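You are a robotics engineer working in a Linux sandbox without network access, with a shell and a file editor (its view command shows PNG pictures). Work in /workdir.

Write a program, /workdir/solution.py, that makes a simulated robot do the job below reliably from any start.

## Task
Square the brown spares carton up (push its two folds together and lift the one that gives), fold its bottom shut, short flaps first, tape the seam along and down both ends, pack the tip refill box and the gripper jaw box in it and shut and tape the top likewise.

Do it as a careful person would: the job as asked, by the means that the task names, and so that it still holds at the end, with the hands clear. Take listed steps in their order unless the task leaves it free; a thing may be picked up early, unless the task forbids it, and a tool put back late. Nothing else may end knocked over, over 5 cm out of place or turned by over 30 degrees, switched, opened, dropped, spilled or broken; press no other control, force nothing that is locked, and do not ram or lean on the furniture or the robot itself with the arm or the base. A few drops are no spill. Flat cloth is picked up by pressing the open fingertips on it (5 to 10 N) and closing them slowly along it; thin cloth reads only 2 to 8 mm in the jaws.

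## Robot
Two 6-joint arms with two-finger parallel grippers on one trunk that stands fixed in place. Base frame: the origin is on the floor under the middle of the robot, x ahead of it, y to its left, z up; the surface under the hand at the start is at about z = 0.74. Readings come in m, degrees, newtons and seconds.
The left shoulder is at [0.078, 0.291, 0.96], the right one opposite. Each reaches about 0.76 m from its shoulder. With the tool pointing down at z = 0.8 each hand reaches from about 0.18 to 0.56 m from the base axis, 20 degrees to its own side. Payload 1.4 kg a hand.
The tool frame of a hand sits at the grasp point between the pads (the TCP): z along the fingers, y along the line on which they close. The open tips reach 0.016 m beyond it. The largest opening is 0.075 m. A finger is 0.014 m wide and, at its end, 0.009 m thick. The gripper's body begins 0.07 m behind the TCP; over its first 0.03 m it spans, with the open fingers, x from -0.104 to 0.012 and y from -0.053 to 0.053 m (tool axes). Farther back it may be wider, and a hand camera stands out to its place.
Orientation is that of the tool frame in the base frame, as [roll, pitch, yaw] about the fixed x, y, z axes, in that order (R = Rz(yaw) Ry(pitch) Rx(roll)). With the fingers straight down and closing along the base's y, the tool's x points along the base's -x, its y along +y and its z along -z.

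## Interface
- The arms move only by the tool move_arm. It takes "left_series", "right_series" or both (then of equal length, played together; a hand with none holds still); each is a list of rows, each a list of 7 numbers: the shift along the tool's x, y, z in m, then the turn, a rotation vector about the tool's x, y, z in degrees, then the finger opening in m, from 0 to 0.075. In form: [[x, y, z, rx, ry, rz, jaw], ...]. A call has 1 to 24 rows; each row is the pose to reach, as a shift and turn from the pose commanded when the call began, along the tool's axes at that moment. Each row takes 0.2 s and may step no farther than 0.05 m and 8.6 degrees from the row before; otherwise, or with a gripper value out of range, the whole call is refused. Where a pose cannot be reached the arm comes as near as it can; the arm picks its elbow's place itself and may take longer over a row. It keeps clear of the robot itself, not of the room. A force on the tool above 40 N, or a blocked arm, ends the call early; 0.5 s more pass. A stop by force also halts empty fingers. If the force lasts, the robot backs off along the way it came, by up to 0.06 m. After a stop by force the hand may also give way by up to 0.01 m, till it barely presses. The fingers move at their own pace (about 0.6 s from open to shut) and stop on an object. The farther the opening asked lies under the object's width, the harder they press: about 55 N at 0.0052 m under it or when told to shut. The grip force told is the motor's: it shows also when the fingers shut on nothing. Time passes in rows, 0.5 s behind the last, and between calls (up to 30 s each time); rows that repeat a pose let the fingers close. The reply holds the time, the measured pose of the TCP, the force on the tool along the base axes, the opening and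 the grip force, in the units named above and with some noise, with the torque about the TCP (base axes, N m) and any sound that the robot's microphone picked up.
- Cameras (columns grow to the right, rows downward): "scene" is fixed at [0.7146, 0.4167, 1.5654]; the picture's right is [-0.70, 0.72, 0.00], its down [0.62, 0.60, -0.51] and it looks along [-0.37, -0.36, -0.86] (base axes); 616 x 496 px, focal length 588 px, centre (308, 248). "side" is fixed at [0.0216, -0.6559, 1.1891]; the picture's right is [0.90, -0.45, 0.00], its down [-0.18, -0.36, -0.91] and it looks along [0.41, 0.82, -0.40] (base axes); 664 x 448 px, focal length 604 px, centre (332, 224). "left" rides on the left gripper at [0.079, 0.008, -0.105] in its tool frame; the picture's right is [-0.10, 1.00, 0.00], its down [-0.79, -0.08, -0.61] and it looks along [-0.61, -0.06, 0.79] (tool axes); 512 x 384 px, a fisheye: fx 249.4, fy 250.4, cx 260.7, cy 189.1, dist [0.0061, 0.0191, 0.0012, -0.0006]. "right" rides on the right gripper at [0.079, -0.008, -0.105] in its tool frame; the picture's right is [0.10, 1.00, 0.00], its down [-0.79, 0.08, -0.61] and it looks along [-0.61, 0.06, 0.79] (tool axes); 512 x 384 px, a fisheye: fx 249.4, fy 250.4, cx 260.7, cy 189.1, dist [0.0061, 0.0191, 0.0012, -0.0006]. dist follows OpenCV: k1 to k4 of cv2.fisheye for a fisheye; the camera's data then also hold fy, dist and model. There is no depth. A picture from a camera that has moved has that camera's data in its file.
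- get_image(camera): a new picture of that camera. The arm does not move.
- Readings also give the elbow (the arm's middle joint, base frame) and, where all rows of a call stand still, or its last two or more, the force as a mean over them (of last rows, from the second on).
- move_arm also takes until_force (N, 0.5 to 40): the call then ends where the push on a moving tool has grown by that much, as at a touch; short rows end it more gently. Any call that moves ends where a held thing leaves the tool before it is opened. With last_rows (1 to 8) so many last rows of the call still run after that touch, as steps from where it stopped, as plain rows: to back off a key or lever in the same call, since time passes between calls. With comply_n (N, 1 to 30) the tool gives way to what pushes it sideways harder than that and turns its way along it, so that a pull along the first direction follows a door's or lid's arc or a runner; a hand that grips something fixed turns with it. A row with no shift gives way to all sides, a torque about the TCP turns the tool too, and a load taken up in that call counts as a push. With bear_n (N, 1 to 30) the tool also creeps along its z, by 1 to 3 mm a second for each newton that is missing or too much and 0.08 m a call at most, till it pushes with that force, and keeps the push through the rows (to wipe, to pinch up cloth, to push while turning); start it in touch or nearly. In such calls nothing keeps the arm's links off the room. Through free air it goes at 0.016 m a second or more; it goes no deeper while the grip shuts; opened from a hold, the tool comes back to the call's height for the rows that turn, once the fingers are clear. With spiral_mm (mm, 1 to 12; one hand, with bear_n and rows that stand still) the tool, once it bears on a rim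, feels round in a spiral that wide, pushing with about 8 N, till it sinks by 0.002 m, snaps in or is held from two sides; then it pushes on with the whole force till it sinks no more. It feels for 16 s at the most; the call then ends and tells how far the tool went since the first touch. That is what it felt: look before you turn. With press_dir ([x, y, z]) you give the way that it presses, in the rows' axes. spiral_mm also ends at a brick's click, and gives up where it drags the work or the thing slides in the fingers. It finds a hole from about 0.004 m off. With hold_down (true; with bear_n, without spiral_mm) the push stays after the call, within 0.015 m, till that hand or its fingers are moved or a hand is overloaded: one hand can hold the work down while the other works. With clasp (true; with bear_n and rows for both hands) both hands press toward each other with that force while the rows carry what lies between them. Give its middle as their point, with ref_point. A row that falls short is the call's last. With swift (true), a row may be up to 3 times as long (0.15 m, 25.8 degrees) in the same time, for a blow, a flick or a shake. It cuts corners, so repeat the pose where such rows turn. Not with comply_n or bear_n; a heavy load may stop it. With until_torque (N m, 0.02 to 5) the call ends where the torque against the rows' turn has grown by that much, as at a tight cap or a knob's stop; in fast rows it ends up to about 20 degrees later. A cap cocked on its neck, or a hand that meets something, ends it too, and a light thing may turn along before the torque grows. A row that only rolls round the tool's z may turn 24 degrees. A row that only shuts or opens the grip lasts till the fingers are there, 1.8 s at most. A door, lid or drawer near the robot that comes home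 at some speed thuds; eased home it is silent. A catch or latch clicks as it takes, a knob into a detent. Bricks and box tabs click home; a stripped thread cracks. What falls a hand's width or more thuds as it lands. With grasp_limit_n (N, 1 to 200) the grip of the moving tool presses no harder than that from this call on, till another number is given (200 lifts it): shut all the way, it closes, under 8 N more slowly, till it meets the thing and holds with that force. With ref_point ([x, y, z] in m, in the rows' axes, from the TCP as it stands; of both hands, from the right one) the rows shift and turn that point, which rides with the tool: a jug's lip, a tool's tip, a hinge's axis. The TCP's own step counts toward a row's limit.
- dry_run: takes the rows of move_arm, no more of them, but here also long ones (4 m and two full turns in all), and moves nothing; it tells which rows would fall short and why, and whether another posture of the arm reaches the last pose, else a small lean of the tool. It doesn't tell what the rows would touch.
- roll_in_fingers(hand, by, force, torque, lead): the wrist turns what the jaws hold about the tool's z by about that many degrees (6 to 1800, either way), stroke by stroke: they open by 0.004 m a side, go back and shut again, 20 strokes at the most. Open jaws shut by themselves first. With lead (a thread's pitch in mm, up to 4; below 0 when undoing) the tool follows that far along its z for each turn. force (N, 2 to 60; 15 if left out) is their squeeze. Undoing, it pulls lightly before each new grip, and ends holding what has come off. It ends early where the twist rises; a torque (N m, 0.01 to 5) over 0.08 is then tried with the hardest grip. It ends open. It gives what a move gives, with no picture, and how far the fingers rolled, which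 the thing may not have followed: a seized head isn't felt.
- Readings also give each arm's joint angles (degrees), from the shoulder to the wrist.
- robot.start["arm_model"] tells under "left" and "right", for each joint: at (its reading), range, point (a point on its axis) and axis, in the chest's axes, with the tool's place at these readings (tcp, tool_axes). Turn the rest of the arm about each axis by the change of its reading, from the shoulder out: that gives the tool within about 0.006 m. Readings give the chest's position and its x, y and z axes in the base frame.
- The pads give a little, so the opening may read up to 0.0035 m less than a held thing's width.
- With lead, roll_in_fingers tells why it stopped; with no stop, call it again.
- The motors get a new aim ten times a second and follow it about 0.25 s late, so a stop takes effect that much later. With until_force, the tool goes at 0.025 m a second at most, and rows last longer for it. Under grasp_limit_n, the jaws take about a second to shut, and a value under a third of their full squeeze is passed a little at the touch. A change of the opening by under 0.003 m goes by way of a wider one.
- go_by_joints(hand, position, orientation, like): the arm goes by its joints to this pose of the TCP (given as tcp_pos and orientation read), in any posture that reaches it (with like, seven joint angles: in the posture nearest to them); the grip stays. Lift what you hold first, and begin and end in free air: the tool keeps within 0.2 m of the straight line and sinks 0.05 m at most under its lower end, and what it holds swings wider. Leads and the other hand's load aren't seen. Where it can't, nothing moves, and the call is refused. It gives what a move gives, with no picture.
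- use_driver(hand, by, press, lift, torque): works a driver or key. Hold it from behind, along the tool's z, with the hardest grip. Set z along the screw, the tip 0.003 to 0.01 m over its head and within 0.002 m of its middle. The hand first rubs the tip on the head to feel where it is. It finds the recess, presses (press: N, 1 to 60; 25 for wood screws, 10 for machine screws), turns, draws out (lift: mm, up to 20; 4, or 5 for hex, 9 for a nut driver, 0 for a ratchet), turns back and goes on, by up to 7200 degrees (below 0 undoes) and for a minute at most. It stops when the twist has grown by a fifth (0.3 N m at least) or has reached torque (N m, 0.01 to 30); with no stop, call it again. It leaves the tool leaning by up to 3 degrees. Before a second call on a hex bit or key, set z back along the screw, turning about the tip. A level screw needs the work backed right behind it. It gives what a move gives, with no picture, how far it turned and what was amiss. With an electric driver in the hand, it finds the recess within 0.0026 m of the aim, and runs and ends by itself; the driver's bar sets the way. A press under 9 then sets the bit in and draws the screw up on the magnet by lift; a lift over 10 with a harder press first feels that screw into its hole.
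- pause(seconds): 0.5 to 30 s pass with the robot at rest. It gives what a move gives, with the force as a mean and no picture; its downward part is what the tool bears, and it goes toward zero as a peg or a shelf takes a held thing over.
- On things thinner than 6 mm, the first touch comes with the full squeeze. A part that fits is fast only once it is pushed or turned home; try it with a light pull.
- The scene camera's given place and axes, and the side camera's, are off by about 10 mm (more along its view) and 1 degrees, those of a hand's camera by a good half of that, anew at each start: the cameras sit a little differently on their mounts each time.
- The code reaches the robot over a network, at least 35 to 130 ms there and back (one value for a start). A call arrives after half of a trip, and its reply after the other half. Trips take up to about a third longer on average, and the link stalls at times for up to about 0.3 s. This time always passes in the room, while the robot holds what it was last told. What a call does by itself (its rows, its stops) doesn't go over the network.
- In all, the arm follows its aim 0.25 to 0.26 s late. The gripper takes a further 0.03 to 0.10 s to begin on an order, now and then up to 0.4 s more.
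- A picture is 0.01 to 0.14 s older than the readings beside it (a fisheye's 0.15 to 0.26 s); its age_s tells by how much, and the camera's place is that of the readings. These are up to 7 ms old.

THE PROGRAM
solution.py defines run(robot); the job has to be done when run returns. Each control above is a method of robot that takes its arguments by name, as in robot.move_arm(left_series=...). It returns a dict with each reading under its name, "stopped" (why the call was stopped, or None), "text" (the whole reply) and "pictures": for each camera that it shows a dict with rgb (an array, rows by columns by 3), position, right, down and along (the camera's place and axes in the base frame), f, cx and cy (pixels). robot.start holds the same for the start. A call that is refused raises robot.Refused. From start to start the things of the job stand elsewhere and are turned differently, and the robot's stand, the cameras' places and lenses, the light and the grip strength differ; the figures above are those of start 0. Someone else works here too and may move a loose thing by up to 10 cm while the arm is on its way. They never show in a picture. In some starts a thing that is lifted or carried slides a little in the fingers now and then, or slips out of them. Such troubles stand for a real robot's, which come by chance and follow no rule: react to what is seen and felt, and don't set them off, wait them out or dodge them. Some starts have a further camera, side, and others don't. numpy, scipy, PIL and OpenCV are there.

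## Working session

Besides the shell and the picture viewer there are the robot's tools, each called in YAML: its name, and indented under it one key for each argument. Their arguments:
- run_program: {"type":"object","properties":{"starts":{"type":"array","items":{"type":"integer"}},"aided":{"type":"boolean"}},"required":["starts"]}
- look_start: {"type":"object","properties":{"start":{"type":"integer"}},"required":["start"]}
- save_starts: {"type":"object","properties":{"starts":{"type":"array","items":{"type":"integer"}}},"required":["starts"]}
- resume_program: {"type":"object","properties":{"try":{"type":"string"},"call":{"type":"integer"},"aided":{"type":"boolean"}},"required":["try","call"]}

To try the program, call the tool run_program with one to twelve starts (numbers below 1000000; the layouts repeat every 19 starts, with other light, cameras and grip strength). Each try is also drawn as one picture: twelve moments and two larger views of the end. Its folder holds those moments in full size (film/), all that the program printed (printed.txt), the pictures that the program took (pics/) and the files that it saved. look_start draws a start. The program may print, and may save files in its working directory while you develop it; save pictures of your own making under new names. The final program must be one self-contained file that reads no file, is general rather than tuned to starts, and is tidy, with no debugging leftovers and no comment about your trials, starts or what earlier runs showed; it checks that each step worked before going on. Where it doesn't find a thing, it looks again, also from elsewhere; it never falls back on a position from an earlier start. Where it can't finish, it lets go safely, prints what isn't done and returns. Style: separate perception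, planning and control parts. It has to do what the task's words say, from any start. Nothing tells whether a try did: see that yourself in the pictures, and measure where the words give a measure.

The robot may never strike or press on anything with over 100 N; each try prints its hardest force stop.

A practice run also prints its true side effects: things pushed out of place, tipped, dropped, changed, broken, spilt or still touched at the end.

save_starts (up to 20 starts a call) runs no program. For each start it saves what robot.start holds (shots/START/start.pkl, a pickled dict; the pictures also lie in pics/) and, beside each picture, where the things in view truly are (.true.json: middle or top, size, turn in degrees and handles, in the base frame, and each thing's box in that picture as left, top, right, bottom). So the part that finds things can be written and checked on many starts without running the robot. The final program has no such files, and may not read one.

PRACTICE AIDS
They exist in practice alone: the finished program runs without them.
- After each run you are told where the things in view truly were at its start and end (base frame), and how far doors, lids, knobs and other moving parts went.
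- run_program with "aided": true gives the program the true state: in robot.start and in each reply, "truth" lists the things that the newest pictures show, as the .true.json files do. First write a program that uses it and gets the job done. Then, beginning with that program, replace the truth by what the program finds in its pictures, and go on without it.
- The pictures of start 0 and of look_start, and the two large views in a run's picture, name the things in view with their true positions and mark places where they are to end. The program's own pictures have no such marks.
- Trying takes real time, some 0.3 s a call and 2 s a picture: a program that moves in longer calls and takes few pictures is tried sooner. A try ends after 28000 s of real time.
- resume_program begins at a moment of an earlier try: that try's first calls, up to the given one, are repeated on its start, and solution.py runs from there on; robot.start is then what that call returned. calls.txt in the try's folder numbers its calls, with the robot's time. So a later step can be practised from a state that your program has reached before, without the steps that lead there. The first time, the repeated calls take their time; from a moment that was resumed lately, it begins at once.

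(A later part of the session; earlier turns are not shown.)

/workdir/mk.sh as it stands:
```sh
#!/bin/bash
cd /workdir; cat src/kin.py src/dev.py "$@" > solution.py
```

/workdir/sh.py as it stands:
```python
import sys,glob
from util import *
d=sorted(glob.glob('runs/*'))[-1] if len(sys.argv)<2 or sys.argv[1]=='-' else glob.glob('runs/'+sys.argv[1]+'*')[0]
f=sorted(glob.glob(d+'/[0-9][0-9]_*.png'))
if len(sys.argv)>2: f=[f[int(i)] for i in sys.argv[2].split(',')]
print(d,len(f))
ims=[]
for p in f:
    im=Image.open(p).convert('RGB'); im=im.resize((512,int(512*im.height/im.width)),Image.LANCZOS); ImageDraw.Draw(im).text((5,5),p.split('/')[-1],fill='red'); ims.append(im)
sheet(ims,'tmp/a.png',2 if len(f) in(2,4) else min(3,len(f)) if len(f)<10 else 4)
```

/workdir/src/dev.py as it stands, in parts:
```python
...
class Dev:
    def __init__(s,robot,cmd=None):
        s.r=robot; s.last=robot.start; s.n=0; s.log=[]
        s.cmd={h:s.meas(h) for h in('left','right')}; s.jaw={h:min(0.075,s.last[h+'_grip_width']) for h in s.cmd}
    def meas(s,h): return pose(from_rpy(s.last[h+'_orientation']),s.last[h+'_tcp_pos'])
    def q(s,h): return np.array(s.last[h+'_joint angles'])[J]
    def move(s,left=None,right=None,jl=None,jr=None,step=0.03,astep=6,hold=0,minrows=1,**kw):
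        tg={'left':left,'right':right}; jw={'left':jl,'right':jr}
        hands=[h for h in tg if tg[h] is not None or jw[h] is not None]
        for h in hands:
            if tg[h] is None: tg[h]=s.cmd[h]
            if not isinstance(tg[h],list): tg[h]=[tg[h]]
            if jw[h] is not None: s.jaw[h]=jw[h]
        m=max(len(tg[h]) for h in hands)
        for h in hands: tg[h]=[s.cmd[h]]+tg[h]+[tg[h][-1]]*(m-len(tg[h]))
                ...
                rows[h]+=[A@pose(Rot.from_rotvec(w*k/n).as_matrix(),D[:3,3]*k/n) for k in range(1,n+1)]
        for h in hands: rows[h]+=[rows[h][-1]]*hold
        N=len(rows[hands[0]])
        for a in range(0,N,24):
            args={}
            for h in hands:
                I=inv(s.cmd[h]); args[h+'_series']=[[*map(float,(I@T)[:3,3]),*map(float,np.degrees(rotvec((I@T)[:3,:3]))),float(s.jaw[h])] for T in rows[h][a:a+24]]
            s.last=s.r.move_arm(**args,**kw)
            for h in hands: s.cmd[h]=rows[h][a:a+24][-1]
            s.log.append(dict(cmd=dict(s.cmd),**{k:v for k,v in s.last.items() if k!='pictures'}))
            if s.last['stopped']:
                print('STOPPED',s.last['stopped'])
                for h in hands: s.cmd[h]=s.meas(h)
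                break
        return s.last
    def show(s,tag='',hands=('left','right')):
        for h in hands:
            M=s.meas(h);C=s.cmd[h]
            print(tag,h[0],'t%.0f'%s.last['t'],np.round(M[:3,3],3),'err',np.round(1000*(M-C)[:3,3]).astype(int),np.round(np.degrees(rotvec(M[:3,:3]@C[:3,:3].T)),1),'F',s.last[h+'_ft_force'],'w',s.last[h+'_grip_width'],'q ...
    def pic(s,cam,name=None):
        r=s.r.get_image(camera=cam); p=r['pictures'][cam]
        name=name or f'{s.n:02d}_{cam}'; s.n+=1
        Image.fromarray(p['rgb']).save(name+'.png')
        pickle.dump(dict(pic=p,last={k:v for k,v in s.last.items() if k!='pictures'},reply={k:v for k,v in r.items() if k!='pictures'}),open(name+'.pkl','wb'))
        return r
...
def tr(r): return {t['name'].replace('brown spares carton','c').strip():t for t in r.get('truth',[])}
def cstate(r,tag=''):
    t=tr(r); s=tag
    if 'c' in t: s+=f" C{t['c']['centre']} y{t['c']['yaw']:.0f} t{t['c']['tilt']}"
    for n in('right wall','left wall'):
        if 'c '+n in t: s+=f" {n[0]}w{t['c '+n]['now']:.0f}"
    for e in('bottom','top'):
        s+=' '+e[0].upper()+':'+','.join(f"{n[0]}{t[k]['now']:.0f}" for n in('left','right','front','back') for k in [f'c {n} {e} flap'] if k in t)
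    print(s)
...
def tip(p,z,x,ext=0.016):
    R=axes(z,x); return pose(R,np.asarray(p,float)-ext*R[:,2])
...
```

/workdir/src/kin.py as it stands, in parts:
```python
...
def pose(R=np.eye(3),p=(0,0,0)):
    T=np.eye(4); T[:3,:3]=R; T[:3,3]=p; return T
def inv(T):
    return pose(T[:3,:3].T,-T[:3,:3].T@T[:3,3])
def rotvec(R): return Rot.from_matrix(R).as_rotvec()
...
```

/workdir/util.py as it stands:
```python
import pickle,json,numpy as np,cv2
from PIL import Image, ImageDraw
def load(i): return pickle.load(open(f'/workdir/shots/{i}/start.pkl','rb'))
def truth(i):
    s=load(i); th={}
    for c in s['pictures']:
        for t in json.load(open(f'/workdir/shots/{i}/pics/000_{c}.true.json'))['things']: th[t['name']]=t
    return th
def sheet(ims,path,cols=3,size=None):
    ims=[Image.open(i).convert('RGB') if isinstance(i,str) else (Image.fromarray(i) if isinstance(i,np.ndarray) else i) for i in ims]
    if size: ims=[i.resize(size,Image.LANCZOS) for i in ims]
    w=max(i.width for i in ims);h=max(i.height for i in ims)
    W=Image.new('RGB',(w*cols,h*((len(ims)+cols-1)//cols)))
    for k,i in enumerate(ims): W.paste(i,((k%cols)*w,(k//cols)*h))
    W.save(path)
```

run_program:
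  starts: [17]
  aided: true

```text
start 17: the program ran to its end; ended at 38 s after 21 calls; force stops 0; side effects: spares left is still touched; picture: runs/003_start17/film.png
truly, at the start (base frame, m): brown spares carton middle [0.353, 0.042, 0.742], turned -84.0 degrees; tip refill box middle [0.336, 0.296, 0.761], turned -126.0 degrees; brown spares carton inside top [0.309, 0.037, 0.813], turned -84.0 degrees; gripper jaw box middle [0.613, -0.287, 0.758], turned -9.0 degrees; brown spares carton left wall middle [0.349, 0.077, 0.748], turned to 2.0 degrees (shut 90.0, open 0.0); brown spares carton left top flap middle [0.431, 0.086, 0.748], turned to 0.0 degrees (shut 90.0, open 0.0); blue tape gun middle [0.33, -0.379, 0.769], turned -82.0 degrees; brown spares carton left bottom flap middle [0.267, 0.068, 0.748], turned to 0.0 degrees (shut 90.0, open 0.0); brown spares carton front top flap middle [0.439, 0.052, 0.742], turned to 0.0 degrees (shut 90.0, open 0.0); brown spares carton front bottom flap middle [0.267, 0.032, 0.742], turned to 0.0 degrees (shut 90.0, open 0.0); brown spares carton back wall middle [0.369, -0.097, 0.751], turned to 178.0 degrees (shut 90.0, open 0.0); brown spares carton back top flap middle [0.454, -0.087, 0.751], turned to 0.0 degrees (shut 90.0, open 0.0); brown spares carton back bottom flap middle [0.283, -0.107, 0.751], turned to 0.0 degrees (shut 90.0, open 0.0); leaflet middle [0.665, 0.021, 0.873], turned -91.0 degrees; brown spares carton right wall middle [0.373, -0.132, 0.744], turned to 2.0 degrees (shut 90.0, open 0.0); brown spares carton right top flap middle [0.454, -0.123, 0.744], turned to -0.0 degrees (shut 90.0, open 0.0)
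truly, at the end (base frame, m): brown spares carton middle [0.358, 0.054, 0.742], turned -83.0 degrees; tip refill box middle [0.336, 0.296, 0.761], turned -126.0 degrees; brown spares carton inside top [0.314, 0.048, 0.813], turned -83.0 degrees; gripper jaw box middle [0.613, -0.287, 0.758], turned -9.0 degrees; brown spares carton left wall middle [0.354, 0.089, 0.748], turned to 2.0 degrees (shut 90.0, open 0.0); brown spares carton left bottom flap middle [0.272, 0.078, 0.748], turned to 0.0 degrees (shut 90.0, open 0.0); brown spares carton left top flap middle [0.435, 0.099, 0.748], turned to 0.0 degrees (shut 90.0, open 0.0); brown spares carton right wall middle [0.38, -0.12, 0.744], turned to 2.0 degrees (shut 90.0, open 0.0); brown spares carton back wall middle [0.376, -0.085, 0.751], turned to 178.0 degrees (shut 90.0, open 0.0); brown spares carton front bottom flap middle [0.272, 0.043, 0.742], turned to 0.0 degrees (shut 90.0, open 0.0); brown spares carton front top flap middle [0.444, 0.065, 0.742], turned to 0.0 degrees (shut 90.0, open 0.0); brown spares carton right bottom flap middle [0.298, -0.13, 0.744], turned to 0.1 degrees (shut 90.0, open 0.0); brown spares carton back bottom flap middle [0.29, -0.096, 0.75], turned to 0.3 degrees (shut 90.0, open 0.0); brown spares carton right top flap middle [0.462, -0.109, 0.744], turned to 0.1 degrees (shut 90.0, open 0.0); brown spares carton back top flap middle [0.461, -0.074, 0.75], turned to 0.3 degrees (shut 90.0, open 0.0); blue tape gun middle [0.33, -0.379, 0.769], turned -82.0 degrees
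truly, parts that move: brown spares carton left wall turns from 90 (shut) to 0 (open) degrees: 2 at the start, 2 to 2.2 on the way, 2 at the end; brown spares carton left top flap turns from 90 (shut) to 0 (open) degrees: 0 at the start, 0 to 0 on the way, 0 at the end; brown spares carton left bottom flap turns from 90 (shut) to 0 (open) degrees: 0 at the start, 0 to 0 on the way, 0 at the end; brown spares carton front top flap turns from 90 (shut) to 0 (open) degrees: 0 at the start, 0 to 0 on the way, 0 at the end; brown spares carton front bottom flap turns from 90 (shut) to 0 (open) degrees: 0 at the start, 0 to 0 on the way, 0 at the end; brown spares carton back wall turns from 90 (shut) to 0 (open) degrees: 178 at the start, 177.9 to 178 on the way, 178 at the end; brown spares carton back top flap turns from 90 (shut) to 0 (open) degrees: 0 at the start, 0 to 0.3 on the way, 0.3 at the end; brown spares carton back bottom flap turns from 90 (shut) to 0 (open) degrees: 0 at the start, 0 to 0.3 on the way, 0.3 at the end
asked; the commanded pose now lies on the row's line, as far along as the tool got"]
 l t6 [0.342 0.176 0.759] err [0 0 0] [0. 0. 0.] F [0.4, 1.9, 2.4] w 0.0002 q [  3  35 127  11  52  12]
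STOPPED stopped in row 3 (right hand): the force on the tool changed by as much as was asked; the commanded pose now lies on the row's line, as far along as the tool got
 r t9 [ 0.38  -0.236  0.756] err [0 0 0] [0. 0. 0.] F [0.1, -0.5, 3.0] w 0.0 q [ -5  46 104  38  53 -14]
0.006391827942292427 0.0032918279422924357
 l t10 [0.342 0.176 0.759] err [ 3  0 -2] [-0.6  0.2  0.7] F [1.8, 0.4, 0.4] w 0.0002 q [  3  35 127  11  52  12]
 r t10 [ 0.382 -0.234  0.757] err [ 0 -2 -1] [-0.2 -0.5  0.1] F [-1.1, -0.6, 0.9] w 0.0 q [ -5  46 103  38  53 -14]
 l t13 [0.338 0.16  0.76 ] err [-2  0 -1] [-0.6  0.8 -0.1] F [0.8, 0.8, -0.9] w 0.0002 q [  6  35 127  10  52  15]
 r t13 [ 0.382 -0.211  0.756] err [  3 -10  -2] [-1.  -0.  -0.4] F [1.9, -5.2, 2.3] w 0.0 q [ -1  45 105  35  53  -8]
 C[0.353, 0.045, 0.742] y-83 t0 rw2 lw2 B:l0,r-0,f0,b0 T:l0,r-0,f0,b0
 r t15 [ 0.382 -0.209  0.771] err [  4 -10 -11] [-1.8 -0.9  0.2] F [1.8, -2.3, -1.2] w 0.0 q [  0  42 105  36  54  -8]
10 C[0.353, 0.046, 0.746] y-83 t2 rw2 lw2 B:l0,r-0,f0,b0 T:l0,r-0,f0,b0
 r t16 [ 0.383 -0.206  0.792] err [  6 -17 -12] [-3.4 -1.5  0.1] F [2.2, -5.0, -1.2] w 0.0 q [  1  39 105  39  56  -6]
25 C[0.354, 0.047, 0.752] y-83 t6 rw2 lw2 B:l0,r-0,f0,b0 T:l0,r-0,f0,b0
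 r t19 [ 0.387 -0.196  0.818] err [ 13 -34 -17] [-6.6 -3.1 -0.6] F [3.6, -10.3, 1.1] w 0.0 q [  3  34 105  40  59  -2]
45 C[0.355, 0.051, 0.76] y-82 t10 rw2 lw2 B:l0,r-0,f0,b0 T:l0,r-0,f0,b0
 r t21 [ 0.389 -0.177  0.834] err [ 20 -64 -26] [-13.3  -4.8  -1.8] F [2.0, -18.4, 2.5] w 0.0 q [  9  29 105  40  66   5]
70 C[0.355, 0.064, 0.764] y-82 t12 rw2 lw2 B:l0,r-0,f0,b0 T:l0,r-0,f0,b0
 r t23 [ 0.356 -0.071  0.857] err [-8 -3 -9] [-2.8 -0.   1.4] F [-0.5, 0.8, 0.2] w 0.0 q [ 22  29 104  37  56  17]
90 C[0.358, 0.055, 0.742] y-83 t0 rw2 lw2 B:l0,r0,f0,b0 T:l0,r0,f0,b0
 r t25 [ 0.354 -0.025  0.86 ] err [-6 -4  1] [-0.3  0.3  0.6] F [-1.7, -0.5, 0.7] w 0.0 q [ 27  30 103  32  55  25]
110 C[0.358, 0.054, 0.742] y-83 t0 rw2 lw2 B:l0,r0,f0,b0 T:l0,r0,f0,b0
 r t27 [0.349 0.014 0.842] err [-6 -5  2] [-0.3  0.4  0.6] F [-1.4, -0.8, 1.5] w 0.0 q [ 32  35 101  26  56  31]
130 C[0.358, 0.054, 0.742] y-83 t0 rw2 lw2 B:l0,r0,f0,b0 T:l0,r0,f0,b0
 C[0.358, 0.054, 0.742] y-83 t0 rw2 lw2 B:l0,r0,f0,b0 T:l0,r0,f0,b0
 C[0.358, 0.054, 0.742] y-83 t0 rw2 lw2 B:l0,r0,f0,b0 T:l0,r0,f0,b0
```

```bash
cd /workdir; python3 sh.py
```

```text
runs/003_start17 7
```

View /workdir/tmp/a.png

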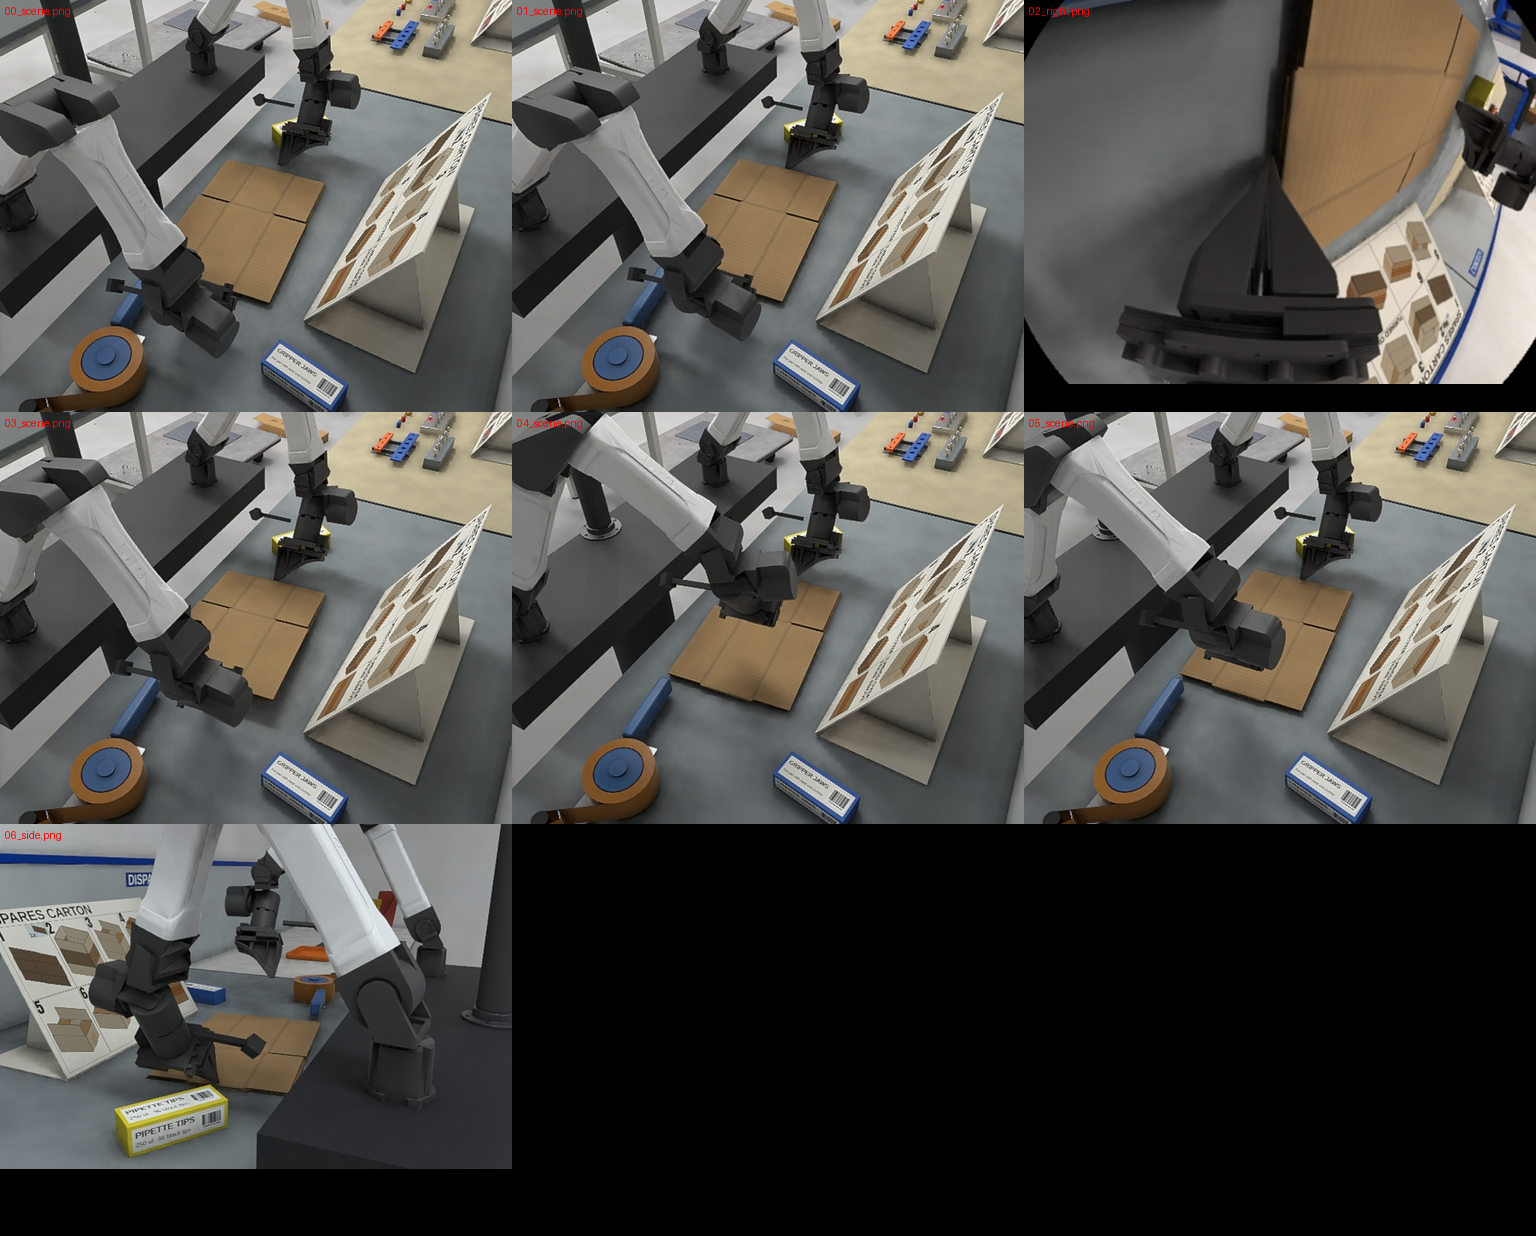

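```bash
cd /workdir; python3 - <<'E'
s=open('src/dev.py').read()
s=s.replace("""for h in s.cmd}
    def meas""","""for h in s.cmd}
        if s.last['t']>0:
            import glob
            for f in sorted(glob.glob('/workdir/runs/*/log.pkl'))[::-1]:
                hit=[e for e in pickle.load(open(f,'rb')) if abs(e['t']-s.last['t'])<0.35 and np.allclose(e['right_tcp_pos'],s.last['right_tcp_pos'],atol=1e-3) and np.allclose(e['left_tcp_pos'],s.last['left_tcp_pos'],atol=1e-3)]
                if hit: s.cmd=dict(hit[-1]['cmd']); s.jaw=dict(hit[-1]['jaw']); break
            else: print('NO LOG MATCH')
    def save(s):
        s.log.append(dict(cmd=dict(s.cmd),jaw=dict(s.jaw),**{k:v for k,v in s.last.items() if k!='pictures'})); pickle.dump(s.log,open('log.pkl','wb'))
    def pause(s,t): s.last=s.r.pause(seconds=t); s.save(); return s.last
    def meas""")
a=s.index("            for h in hands: s.cmd[h]=rows"); b=s.index("        return s.last\n    def show")
s=s[:a]+"""            if s.last['stopped']:
                print('STOP',s.last['stopped'][:90])
                for h in hands:
                    path=[s.cmd[h]]+rows[h][a:a+24]; M=s.meas(h); best=None
                    for A,B in zip(path,path[1:]):
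                        D=inv(A)@B;w=rotvec(D[:3,:3])
                        for f in np.linspace(0,1,21):
                            T=A@pose(Rot.from_rotvec(w*f).as_matrix(),D[:3,3]*f); e=np.linalg.norm((T-M)[:3,3])+0.1*np.linalg.norm(rotvec(T[:3,:3].T@M[:3,:3]))
                            if best is None or e<best[0]: best=(e,T)
                    s.cmd[h]=best[1]
                s.save(); break
            for h in hands: s.cmd[h]=rows[h][a:a+24][-1]
            s.save()
"""+s[b:]
open('src/dev.py','w').write(s)
E
cat > exp2.py <<'E'
def run(robot):
    d=Dev(robot); t=tr(robot.start); c=np.array(t['c']['centre']); c[2]=0.74; a=np.radians(t['c']['yaw'])
    u=np.array([np.cos(a),np.sin(a),0]); v=np.cross(Z,u)
    s,k=np.sin(np.radians(45)),np.cos(np.radians(45))
    L=lambda du,z: tip(c+u*du+Z*z,u*s-Z*k,-v)
    R=lambda du,z: tip(c+u*du+Z*z,-u*s-Z*k,-v)
    d.move(left=L(-0.125,0.04),right=R(0.265,0.04),jl=0,jr=0)
    d.move(left=L(-0.12,-0.002),right=R(0.26,-0.002),step=0.01)
    for p in(0,0.02,0.04,0.06,0.08):
        d.move(left=L(-0.105+p*0.7,-0.002),right=R(0.245-p,-0.002),step=0.005,hold=1); d.show(); cstate(d.last,str(p))
    d.pic('right'); d.pic('left')
    for z in(0.02,0.04,0.06):
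        d.move(right=R(0.245-p,z),step=0.005,hold=1); d.show(hands=['right']); cstate(d.last,str(z))
    d.pic('scene')
E
./mk.sh exp2.py
```

```text
(no output)
```

run_program:
  starts: [17]
  aided: true

```text
start 17: the program ran to its end; ended at 18 s after 13 calls; force stops 1, the hardest at 43 N; side effects: spares right is still touched; spares back is still touched; spares left is still touched; picture: runs/004_start17/film.png
truly, at the start (base frame, m): brown spares carton middle [0.353, 0.042, 0.742], turned -84.0 degrees; tip refill box middle [0.336, 0.296, 0.761], turned -126.0 degrees; brown spares carton inside top [0.309, 0.037, 0.813], turned -84.0 degrees; gripper jaw box middle [0.613, -0.287, 0.758], turned -9.0 degrees; brown spares carton left wall middle [0.349, 0.077, 0.748], turned to 2.0 degrees (shut 90.0, open 0.0); brown spares carton left top flap middle [0.431, 0.086, 0.748], turned to 0.0 degrees (shut 90.0, open 0.0); blue tape gun middle [0.33, -0.379, 0.769], turned -82.0 degrees; brown spares carton left bottom flap middle [0.267, 0.068, 0.748], turned to 0.0 degrees (shut 90.0, open 0.0); brown spares carton front top flap middle [0.439, 0.052, 0.742], turned to 0.0 degrees (shut 90.0, open 0.0); brown spares carton front bottom flap middle [0.267, 0.032, 0.742], turned to 0.0 degrees (shut 90.0, open 0.0); brown spares carton back wall middle [0.369, -0.097, 0.751], turned to 178.0 degrees (shut 90.0, open 0.0); brown spares carton back top flap middle [0.454, -0.087, 0.751], turned to 0.0 degrees (shut 90.0, open 0.0); brown spares carton back bottom flap middle [0.283, -0.107, 0.751], turned to 0.0 degrees (shut 90.0, open 0.0); leaflet middle [0.665, 0.021, 0.873], turned -91.0 degrees; brown spares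 carton right wall middle [0.373, -0.132, 0.744], turned to 2.0 degrees (shut 90.0, open 0.0); brown spares carton right top flap middle [0.454, -0.123, 0.744], turned to -0.0 degrees (shut 90.0, open 0.0)
truly, at the end (base frame, m): brown spares carton middle [0.356, 0.043, 0.753], turned -83.0 degrees; tip refill box middle [0.335, 0.296, 0.761], turned -126.0 degrees; brown spares carton inside top [0.311, 0.045, 0.825], turned -83.0 degrees; gripper jaw box middle [0.613, -0.287, 0.758], turned -9.0 degrees; brown spares carton left wall middle [0.352, 0.078, 0.756], turned to 2.1 degrees (shut 90.0, open 0.0); brown spares carton right wall middle [0.378, -0.13, 0.776], turned to 2.1 degrees (shut 90.0, open 0.0); brown spares carton left top flap middle [0.434, 0.088, 0.756], turned to 0.0 degrees (shut 90.0, open 0.0); brown spares carton right top flap middle [0.46, -0.119, 0.776], turned to 0.0 degrees (shut 90.0, open 0.0); brown spares carton back wall middle [0.374, -0.094, 0.778], turned to 178.0 degrees (shut 90.0, open 0.0); brown spares carton right bottom flap middle [0.297, -0.14, 0.776], turned to 0.0 degrees (shut 90.0, open 0.0); brown spares carton left bottom flap middle [0.27, 0.068, 0.756], turned to 0.0 degrees (shut 90.0, open 0.0); brown spares carton front top flap middle [0.442, 0.054, 0.754], turned to 0.1 degrees (shut 90.0, open 0.0); brown spares carton back top flap middle [0.459, -0.083, 0.778], turned to 0.0 degrees (shut 90.0, open 0.0); brown spares carton back bottom flap middle [0.288, -0.105, 0.778], turned to 0.0 degrees (shut 90.0, open 0.0); brown spares carton front bottom flap middle [0.271, 0.032, 0.754], turned to 0.1 degrees (shut 90.0, open 0.0); blue tape gun middle [0.33, -0.379, 0.769], turned -82.0 degrees
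truly, parts that move: brown spares carton left wall turns from 90 (shut) to 0 (open) degrees: 2 at the start, 2 to 2.1 on the way, 2.1 at the end; brown spares carton left top flap turns from 90 (shut) to 0 (open) degrees: 0 at the start, 0 to 0 on the way, 0 at the end; brown spares carton left bottom flap turns from 90 (shut) to 0 (open) degrees: 0 at the start, 0 to 0 on the way, 0 at the end; brown spares carton front top flap turns from 90 (shut) to 0 (open) degrees: 0 at the start, 0 to 0.1 on the way, 0.1 at the end; brown spares carton front bottom flap turns from 90 (shut) to 0 (open) degrees: 0 at the start, 0 to 0.1 on the way, 0.1 at the end; brown spares carton back wall turns from 90 (shut) to 0 (open) degrees: 178 at the start, 178 to 178 on the way, 178 at the end; brown spares carton back top flap turns from 90 (shut) to 0 (open) degrees: 0 at the start, 0 to 0 on the way, 0 at the end; brown spares carton back bottom flap turns from 90 (shut) to 0 (open) degrees: 0 at the start, 0 to 0 on the way, 0 at the end
 l t6 [0.347 0.166 0.758] err [6 9 9] [ 0.4 -0.5  1.2] F [-0.8, 6.4, 7.4] w 0.0 q [  2  37 127   6  46  13]
 r t6 [ 0.382 -0.227  0.755] err [  3 -14   5] [-1.2  0.7 -1.3] F [0.7, -6.6, 4.8] w 0.0 q [ -6  50 101  40  47 -14]
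0 C[0.353, 0.042, 0.742] y-84 t0 rw2 lw2 B:l0,r-0,f0,b0 T:l0,r-0,f0,b0
 l t8 [0.35  0.154 0.759] err [ 7 10  9] [ 0.1 -0.7  1.2] F [0.4, 9.0, 6.6] w 0.0 q [  4  37 127   3  46  16]
 r t8 [ 0.384 -0.215  0.755] err [  7 -22   6] [-1.5  0.2 -2. ] F [1.4, -11.3, 7.1] w 0.0 q [ -4  48 103  36  47 -11]
0.02 C[0.353, 0.039, 0.742] y-84 t0 rw2 lw2 B:l0,r-0,f0,b0 T:l0,r-0,f0,b0
 l t9 [0.35  0.152 0.759] err [ 6 22  9] [0.5 0.7 2.5] F [-1.8, 18.8, 15.0] w 0.0 q [  5  37 127   3  47  18]
 r t9 [ 0.384 -0.212  0.755] err [  9 -39   6] [-4.3 -0.1 -2.8] F [0.0, -20.3, 11.3] w 0.0 q [ -3  47 105  34  50  -8]
0.04 C[0.354, 0.039, 0.742] y-84 t0 rw2 lw2 B:l0,r-0,f0,b0 T:l0,r-0,f0,b0
 l t11 [0.35  0.15  0.759] err [ 5 35  9] [2.1 1.3 3.3] F [-4.0, 28.4, 22.1] w 0.0 q [  6  37 127   4  49  20]
 r t11 [ 0.384 -0.21   0.756] err [ 11 -57   7] [-7.9 -0.1 -3.6] F [-0.4, -26.7, 16.2] w 0.0 q [ -1  45 106  32  53  -5]
0.06 C[0.354, 0.039, 0.742] y-84 t0 rw2 lw2 B:l0,r-0,f0,b0 T:l0,r0,f0,b0
STOP stopped in row 4 (left hand): the force on the tool passed its limit at 43 N (the readings
 l t12 [0.351 0.152 0.76 ] err [ 6 36 11] [3.7 1.7 4.3] F [-1.3, 4.9, 4.5] w 0.0017 q [  6  36 127   4  50  21]
 r t12 [ 0.386 -0.211  0.755] err [ 12 -58   6] [-11.1  -0.3  -4.2] F [-0.4, -1.3, 1.3] w 0.0 q [  0  44 107  31  56  -2]
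0.08 C[0.355, 0.04, 0.742] y-83 t0 rw2 lw2 B:l0,r0,f0,b0 T:l0,r0,f0,b0
 r t15 [ 0.388 -0.21   0.759] err [ 16 -77 -13] [-13.9  -1.   -3.9] F [2.8, -7.4, -1.8] w 0.0 q [  1  42 107  32  59  -1]
0.02 C[0.355, 0.041, 0.742] y-83 t0 rw2 lw2 B:l0,r0,f0,b0 T:l0,r0,f0,b0
 r t16 [ 0.391 -0.208  0.778] err [ 20 -75 -13] [-14.3  -2.1  -4.2] F [1.4, -8.0, 0.1] w 0.0 q [  1  39 107  34  59  -1]
0.04 C[0.357, 0.042, 0.748] y-83 t4 rw2 lw2 B:l0,r0,f0,b0 T:l0,r0,f0,b0
 r t18 [ 0.39  -0.206  0.796] err [ 18 -73 -15] [-14.3  -2.2  -4.4] F [1.3, -8.7, -0.5] w 0.0 q [  2  36 106  36  59   0]
0.06 C[0.356, 0.043, 0.753] y-83 t6 rw2 lw2 B:l0,r0,f0,b0 T:l0,r0,f0,b0
```

```bash
cd /workdir
cat > exp2.py <<'E'
def run(robot):
    d=Dev(robot)
    def trial(name,fl,fr,zl=0.001,zr=0.001):
        t=tr(d.last); c=np.array(t['c']['centre']); c[2]=0.74; a=np.radians(t['c']['yaw'])
        u=np.array([np.cos(a),np.sin(a),0]); v=np.cross(Z,u)
        def H(f,sg,du,z):
            tilt,mode=f; s,k=np.sin(np.radians(tilt)),np.cos(np.radians(tilt))
            x={'side':-v,'cam':sg*u,'back':-sg*u}[mode]
            return tip(c+u*du+Z*z,sg*u*s-Z*k,x)
        L=lambda du,z:H(fl,1,du,z); R=lambda du,z:H(fr,-1,du,z)
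        d.move(left=L(-0.13,0.05),right=R(0.27,0.05),jl=0,jr=0)
        d.move(left=L(-0.125,zl),right=R(0.265,zr),step=0.015)
        out=[]
        for p,z in((0.015,0),(0.02,0.025),(0.035,0.03),(0.05,0.035)):
            d.move(left=L(-0.105+p*0.7,zl),right=R(0.245-p,zr+z),step=0.006)
            t=tr(d.last); w=t['c left wall']['now'] if 'c left wall' in t else None
            out.append((round(d.last['right_ft_force'][1]),w,t['c']['tilt']))
            if w>5: break
        print(name,out); 
        if w>5 or name=='a': d.pic('right'); d.pic('left')
        if w>5: return True
        d.move(left=L(-0.105+p*0.7,zl),right=R(0.245-p,zr+0.005),step=0.015)
        d.move(left=L(-0.13,0.01),right=R(0.27,0.01),step=0.015)
    for n,fl,fr in[('a',(0,'side'),(0,'side')),('b',(20,'side'),(25,'side')),('c',(0,'cam'),(0,'cam')),('d',(18,'cam'),(30,'cam'))]:
        if trial(n,fl,fr): break
    d.pic('scene')
E
./mk.sh exp2.py
```

```text
(no output)
```

run_program:
  starts: [17]
  aided: true

```text
start 17: the program ran to its end; ended at 52 s after 35 calls; force stops 1, the hardest at 40 N; side effects: none; picture: runs/005_start17/film.png
truly, at the start (base frame, m): brown spares carton middle [0.353, 0.042, 0.742], turned -84.0 degrees; tip refill box middle [0.336, 0.296, 0.761], turned -126.0 degrees; brown spares carton inside top [0.309, 0.037, 0.813], turned -84.0 degrees; gripper jaw box middle [0.613, -0.287, 0.758], turned -9.0 degrees; brown spares carton left wall middle [0.349, 0.077, 0.748], turned to 2.0 degrees (shut 90.0, open 0.0); brown spares carton left top flap middle [0.431, 0.086, 0.748], turned to 0.0 degrees (shut 90.0, open 0.0); blue tape gun middle [0.33, -0.379, 0.769], turned -82.0 degrees; brown spares carton left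 bottom flap middle [0.267, 0.068, 0.748], turned to 0.0 degrees (shut 90.0, open 0.0); brown spares carton front top flap middle [0.439, 0.052, 0.742], turned to 0.0 degrees (shut 90.0, open 0.0); brown spares carton front bottom flap middle [0.267, 0.032, 0.742], turned to 0.0 degrees (shut 90.0, open 0.0); brown spares carton back wall middle [0.369, -0.097, 0.751], turned to 178.0 degrees (shut 90.0, open 0.0); brown spares carton back top flap middle [0.454, -0.087, 0.751], turned to 0.0 degrees (shut 90.0, open 0.0); brown spares carton back bottom flap middle [0.283, -0.107, 0.751], turned to 0.0 degrees (shut 90.0, open 0.0); leaflet middle [0.665, 0.021, 0.873], turned -91.0 degrees; brown spares carton right wall middle [0.373, -0.132, 0.744], turned to 2.0 degrees (shut 90.0, open 0.0); brown spares carton right top flap middle [0.454, -0.123, 0.744], turned to -0.0 degrees (shut 90.0, open 0.0)
truly, at the end (base frame, m): brown spares carton middle [0.341, 0.06, 0.742], turned -85.0 degrees; tip refill box middle [0.341, 0.311, 0.761], turned -143.0 degrees; brown spares carton inside top [0.297, 0.056, 0.813], turned -85.0 degrees; gripper jaw box middle [0.613, -0.287, 0.758], turned -9.0 degrees; brown spares carton left wall middle [0.338, 0.095, 0.748], turned to 2.0 degrees (shut 90.0, open 0.0); brown spares carton right wall middle [0.358, -0.114, 0.744], turned to 2.0 degrees (shut 90.0, open 0.0); brown spares carton left top flap middle [0.42, 0.103, 0.748], turned to 0.0 degrees (shut 90.0, open 0.0); brown spares carton right top flap middle [0.44, -0.106, 0.744], turned to 0.1 degrees (shut 90.0, open 0.0); brown spares carton right bottom flap middle [0.276, -0.122, 0.744], turned to -0.0 degrees (shut 90.0, open 0.0); brown spares carton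 left bottom flap middle [0.256, 0.087, 0.748], turned to 0.0 degrees (shut 90.0, open 0.0); brown spares carton back wall middle [0.355, -0.079, 0.751], turned to 178.0 degrees (shut 90.0, open 0.0); brown spares carton front top flap middle [0.427, 0.068, 0.742], turned to 0.2 degrees (shut 90.0, open 0.0); brown spares carton back top flap middle [0.441, -0.071, 0.751], turned to 0.0 degrees (shut 90.0, open 0.0); brown spares carton back bottom flap middle [0.269, -0.087, 0.751], turned to 0.0 degrees (shut 90.0, open 0.0); brown spares carton front bottom flap middle [0.255, 0.052, 0.742], turned to 0.0 degrees (shut 90.0, open 0.0); blue tape gun middle [0.33, -0.379, 0.769], turned -82.0 degrees
truly, parts that move: brown spares carton left wall turns from 90 (shut) to 0 (open) degrees: 2 at the start, 2 to 2 on the way, 2 at the end; brown spares carton left top flap turns from 90 (shut) to 0 (open) degrees: 0 at the start, 0 to 0 on the way, 0 at the end; brown spares carton left bottom flap turns from 90 (shut) to 0 (open) degrees: 0 at the start, 0 to 0 on the way, 0 at the end; brown spares carton front top flap turns from 90 (shut) to 0 (open) degrees: 0 at the start, 0 to 0.2 on the way, 0.2 at the end; brown spares carton front bottom flap turns from 90 (shut) to 0 (open) degrees: 0 at the start, 0 to 0 on the way, 0 at the end; brown spares carton back wall turns from 90 (shut) to 0 (open) degrees: 178 at the start, 178 to 178 on the way, 178 at the end; brown spares carton back top flap turns from 90 (shut) to 0 (open) degrees: 0 at the start, 0 to 0 on the way, 0 at the end; brown spares carton back bottom flap turns from 90 (shut) to 0 (open) degrees: 0 at the start, 0 to 0 on the way, 0 at the end
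a [(-4, 2.0, 0), (-4, 2.0, 1), (-8, 2.0, 2), (-9, 2.0, 3)]
b [(-7, 2.0, 0), (-6, 2.0, 1), (-9, 2.0, 1), (-11, 2.0, 1)]
c [(-2, 2.0, 0), (0, 2.0, 0), (0, 2.0, 0), (0, 2.0, 0)]
STOP stopped in row 6 (left hand): the force on the tool passed its limit at 40 N (the readings
d [(0, 2.0, 0), (0, 2.0, 0), (-1, 2.0, 0), (0, 2.0, 0)]
```

```bash
cd /workdir; python3 sh.py
```

```text
runs/005_start17 3
```

View /workdir/tmp/a.png

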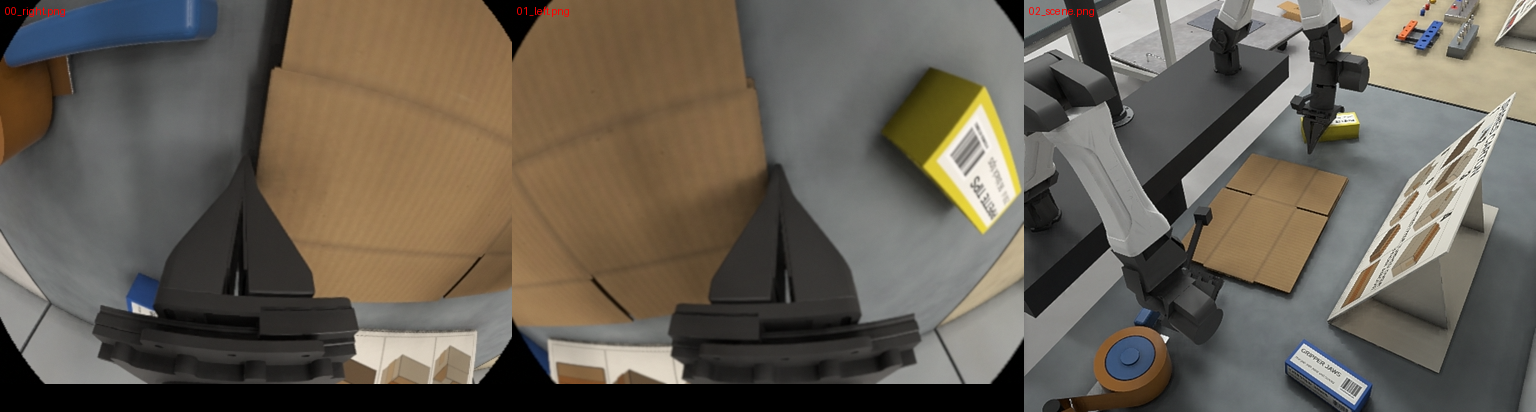

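```bash
cd /workdir; python3 -c "
from util import *
f=['runs/004_start17/00_right.png','runs/004_start17/01_left.png','runs/005_start17/00_right.png','runs/005_start17/01_left.png']
ims=[Image.open(p).crop((200,90,320,210)).resize((400,400),Image.BICUBIC).point(lambda v:int(255*(v/255)**0.6)) for p in f]
sheet(ims,'tmp/a.png',4)"
```

```text
(no output)
```

View /workdir/tmp/a.png

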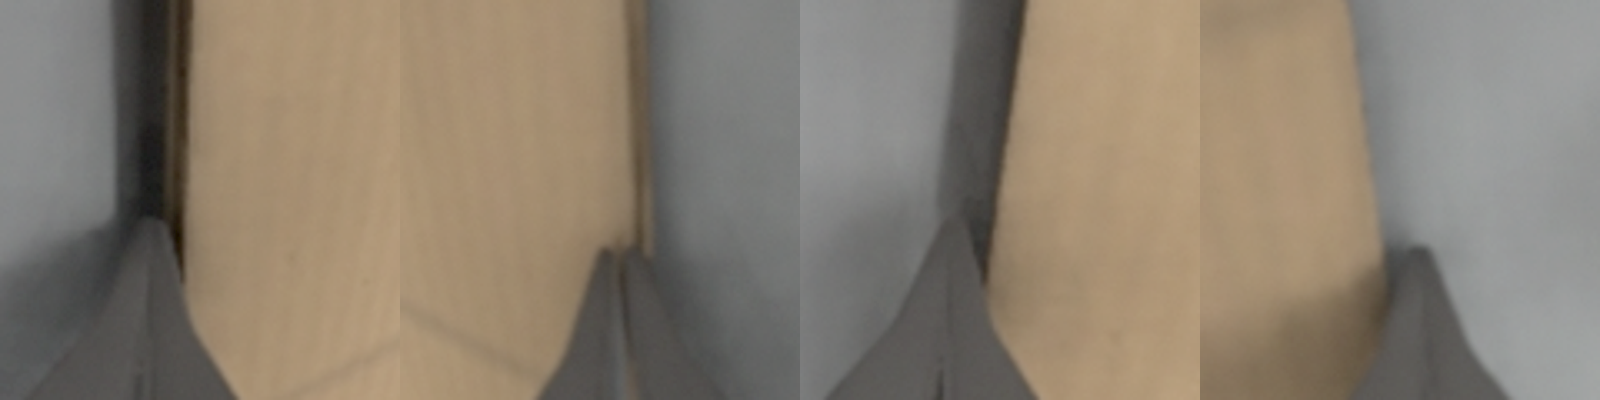

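```bash
cd /workdir; cat > exp2.py <<'E'
def run(robot):
    d=Dev(robot)
    def trial(name,fl,fr,zl=0.001,zr=0.001):
        t=tr(d.last); c=np.array(t['c']['centre']); c[2]=0.74; a=np.radians(t['c']['yaw'])
        u=np.array([np.cos(a),np.sin(a),0]); v=np.cross(Z,u)
        def H(f,sg,du,z):
            tilt,mode=f; s,k=np.sin(np.radians(tilt)),np.cos(np.radians(tilt))
            x={'side':-v,'cam':sg*u,'back':-sg*u}[mode]
            return tip(c+u*du+Z*z,sg*u*s-Z*k,x)
        L=lambda du,z:H(fl,1,du,z); R=lambda du,z:H(fr,-1,du,z)
        d.move(left=L(-0.13,0.04),right=R(0.27,0.04),jl=0,jr=0)
        d.move(left=L(-0.125,zl),right=R(0.265,zr),step=0.015)
        out=[]
        for p,z in((0.015,0),(0.025,0.0),(0.035,0.03),(0.055,0.04),(0.07,0.045)):
            d.move(left=L(-0.105+p*0.7,zl),right=R(0.245-p,zr+z),step=0.006)
            t=tr(d.last); w=t['c left wall']['now'] if 'c left wall' in t else t['c right wall']['now']
            out.append((round(d.last['right_ft_force'][1]),w,t['c']['tilt']))
            if w>5: break
        print(name,out); 
        d.pic('right'); d.pic('left')
        if w>5: return True
        d.move(left=L(-0.105+p*0.7,zl),right=R(0.245-p,zr+0.005),step=0.015)
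        d.move(left=L(-0.13,0.01),right=R(0.27,0.01),step=0.015)
    for n,fl,fr in[('a',(20,'cam'),(45,'side')),('b',(30,'cam'),(35,'side')),('c',(12,'cam'),(25,'side'))]:
        if trial(n,fl,fr,-0.003,-0.002): break
    d.pic('scene'); d.pic('side')
E
./mk.sh exp2.py
```

```text
(no output)
```

run_program:
  starts: [13]
  aided: true

```text
start 13: the program ran to its end; ended at 43 s after 35 calls; force stops 2, the hardest at 49 N; side effects: none; picture: runs/006_start13/film.png
truly, at the start (base frame, m): brown spares carton middle [0.38, 0.008, 0.742], turned -101.0 degrees; tip refill box middle [0.41, 0.324, 0.761], turned -34.0 degrees; brown spares carton inside top [0.336, 0.016, 0.813], turned -101.0 degrees; gripper jaw box middle [0.485, -0.34, 0.758], turned 105.0 degrees; brown spares carton left bottom flap middle [0.306, 0.058, 0.748], turned to 0.0 degrees (shut 90.0, open 0.0); brown spares carton left wall middle [0.387, 0.042, 0.748], turned to 2.0 degrees (shut 90.0, open 0.0); brown spares carton front bottom flap middle [0.295, 0.025, 0.742], turned to 0.0 degrees (shut 90.0, open 0.0); blue tape gun middle [0.28, -0.429, 0.769], turned -82.0 degrees; brown spares carton left top flap middle [0.468, 0.026, 0.748], turned to 0.0 degrees (shut 90.0, open 0.0); brown spares carton front top flap middle [0.465, -0.009, 0.742], turned to 0.0 degrees (shut 90.0, open 0.0); brown spares carton back bottom flap middle [0.268, -0.113, 0.751], turned to 0.0 degrees (shut 90.0, open 0.0); brown spares carton back wall middle [0.352, -0.129, 0.751], turned to 178.0 degrees (shut 90.0, open 0.0); brown spares carton right bottom flap middle [0.265, -0.148, 0.744], turned to -0.0 degrees (shut 90.0, open 0.0); brown spares carton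 right wall middle [0.346, -0.164, 0.744], turned to 2.0 degrees (shut 90.0, open 0.0); brown spares carton back top flap middle [0.437, -0.146, 0.751], turned to 0.0 degrees (shut 90.0, open 0.0); leaflet middle [0.676, -0.084, 0.873], turned -97.0 degrees
truly, at the end (base frame, m): brown spares carton middle [0.372, -0.014, 0.742], turned -99.0 degrees; tip refill box middle [0.421, 0.291, 0.761], turned -31.0 degrees; brown spares carton inside top [0.328, -0.007, 0.813], turned -99.0 degrees; gripper jaw box middle [0.485, -0.34, 0.758], turned 105.0 degrees; brown spares carton right wall middle [0.346, -0.187, 0.744], turned to 2.0 degrees (shut 90.0, open 0.0); blue tape gun middle [0.28, -0.429, 0.769], turned -82.0 degrees; brown spares carton right bottom flap middle [0.264, -0.174, 0.744], turned to 0.1 degrees (shut 90.0, open 0.0); brown spares carton left wall middle [0.377, 0.021, 0.748], turned to 2.0 degrees (shut 90.0, open 0.0); brown spares carton left top flap middle [0.459, 0.008, 0.748], turned to 0.0 degrees (shut 90.0, open 0.0); brown spares carton right top flap middle [0.427, -0.199, 0.744], turned to 0.1 degrees (shut 90.0, open 0.0); brown spares carton back wall middle [0.351, -0.152, 0.751], turned to 178.0 degrees (shut 90.0, open 0.0); brown spares carton back bottom flap middle [0.266, -0.139, 0.751], turned to 0.0 degrees (shut 90.0, open 0.0); brown spares carton left bottom flap middle [0.296, 0.033, 0.748], turned to 0.0 degrees (shut 90.0, open 0.0); brown spares carton back top flap middle [0.436, -0.165, 0.751], turned to -0.0 degrees (shut 90.0, open 0.0); brown spares carton front top flap middle [0.457, -0.027, 0.742], turned to 0.1 degrees (shut 90.0, open 0.0); brown spares carton front bottom flap middle [0.287, -0.001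, 0.742], turned to 0.1 degrees (shut 90.0, open 0.0)
truly, parts that move: brown spares carton left bottom flap turns from 90 (shut) to 0 (open) degrees: 0 at the start, 0 to 0 on the way, 0 at the end; brown spares carton left wall turns from 90 (shut) to 0 (open) degrees: 2 at the start, 2 to 2 on the way, 2 at the end; brown spares carton front bottom flap turns from 90 (shut) to 0 (open) degrees: 0 at the start, 0 to 0.1 on the way, 0.1 at the end; brown spares carton left top flap turns from 90 (shut) to 0 (open) degrees: 0 at the start, 0 to 0 on the way, 0 at the end; brown spares carton front top flap turns from 90 (shut) to 0 (open) degrees: 0 at the start, 0 to 0.1 on the way, 0.1 at the end; brown spares carton back bottom flap turns from 90 (shut) to 0 (open) degrees: 0 at the start, 0 to 0 on the way, 0 at the end; brown spares carton back wall turns from 90 (shut) to 0 (open) degrees: 178 at the start, 178 to 178 on the way, 178 at the end; brown spares carton right bottom flap turns from 90 (shut) to 0 (open) degrees: -0 at the start, -0 to 0.1 on the way, 0.1 at the end
a [(-15, 2.0, 0), (-20, 2.0, 0), (-14, 2.0, 0), (-21, 2.0, 0), (-26, 2.0, 0)]
STOP stopped in row 3 (right hand): the force on the tool passed its limit at 49 N (the reading
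STOP stopped in row 4 (left hand): the force on the tool passed its limit at 40 N (the readings
b [(0, 2.0, 0), (-1, 2.0, 0), (0, 2.0, 0), (1, 2.0, 0), (0, 2.0, 0)]
c [(0, 2.0, 0), (-2, 2.0, 0), (0, 2.0, 0), (0, 2.0, 0), (0, 2.0, 0)]
```

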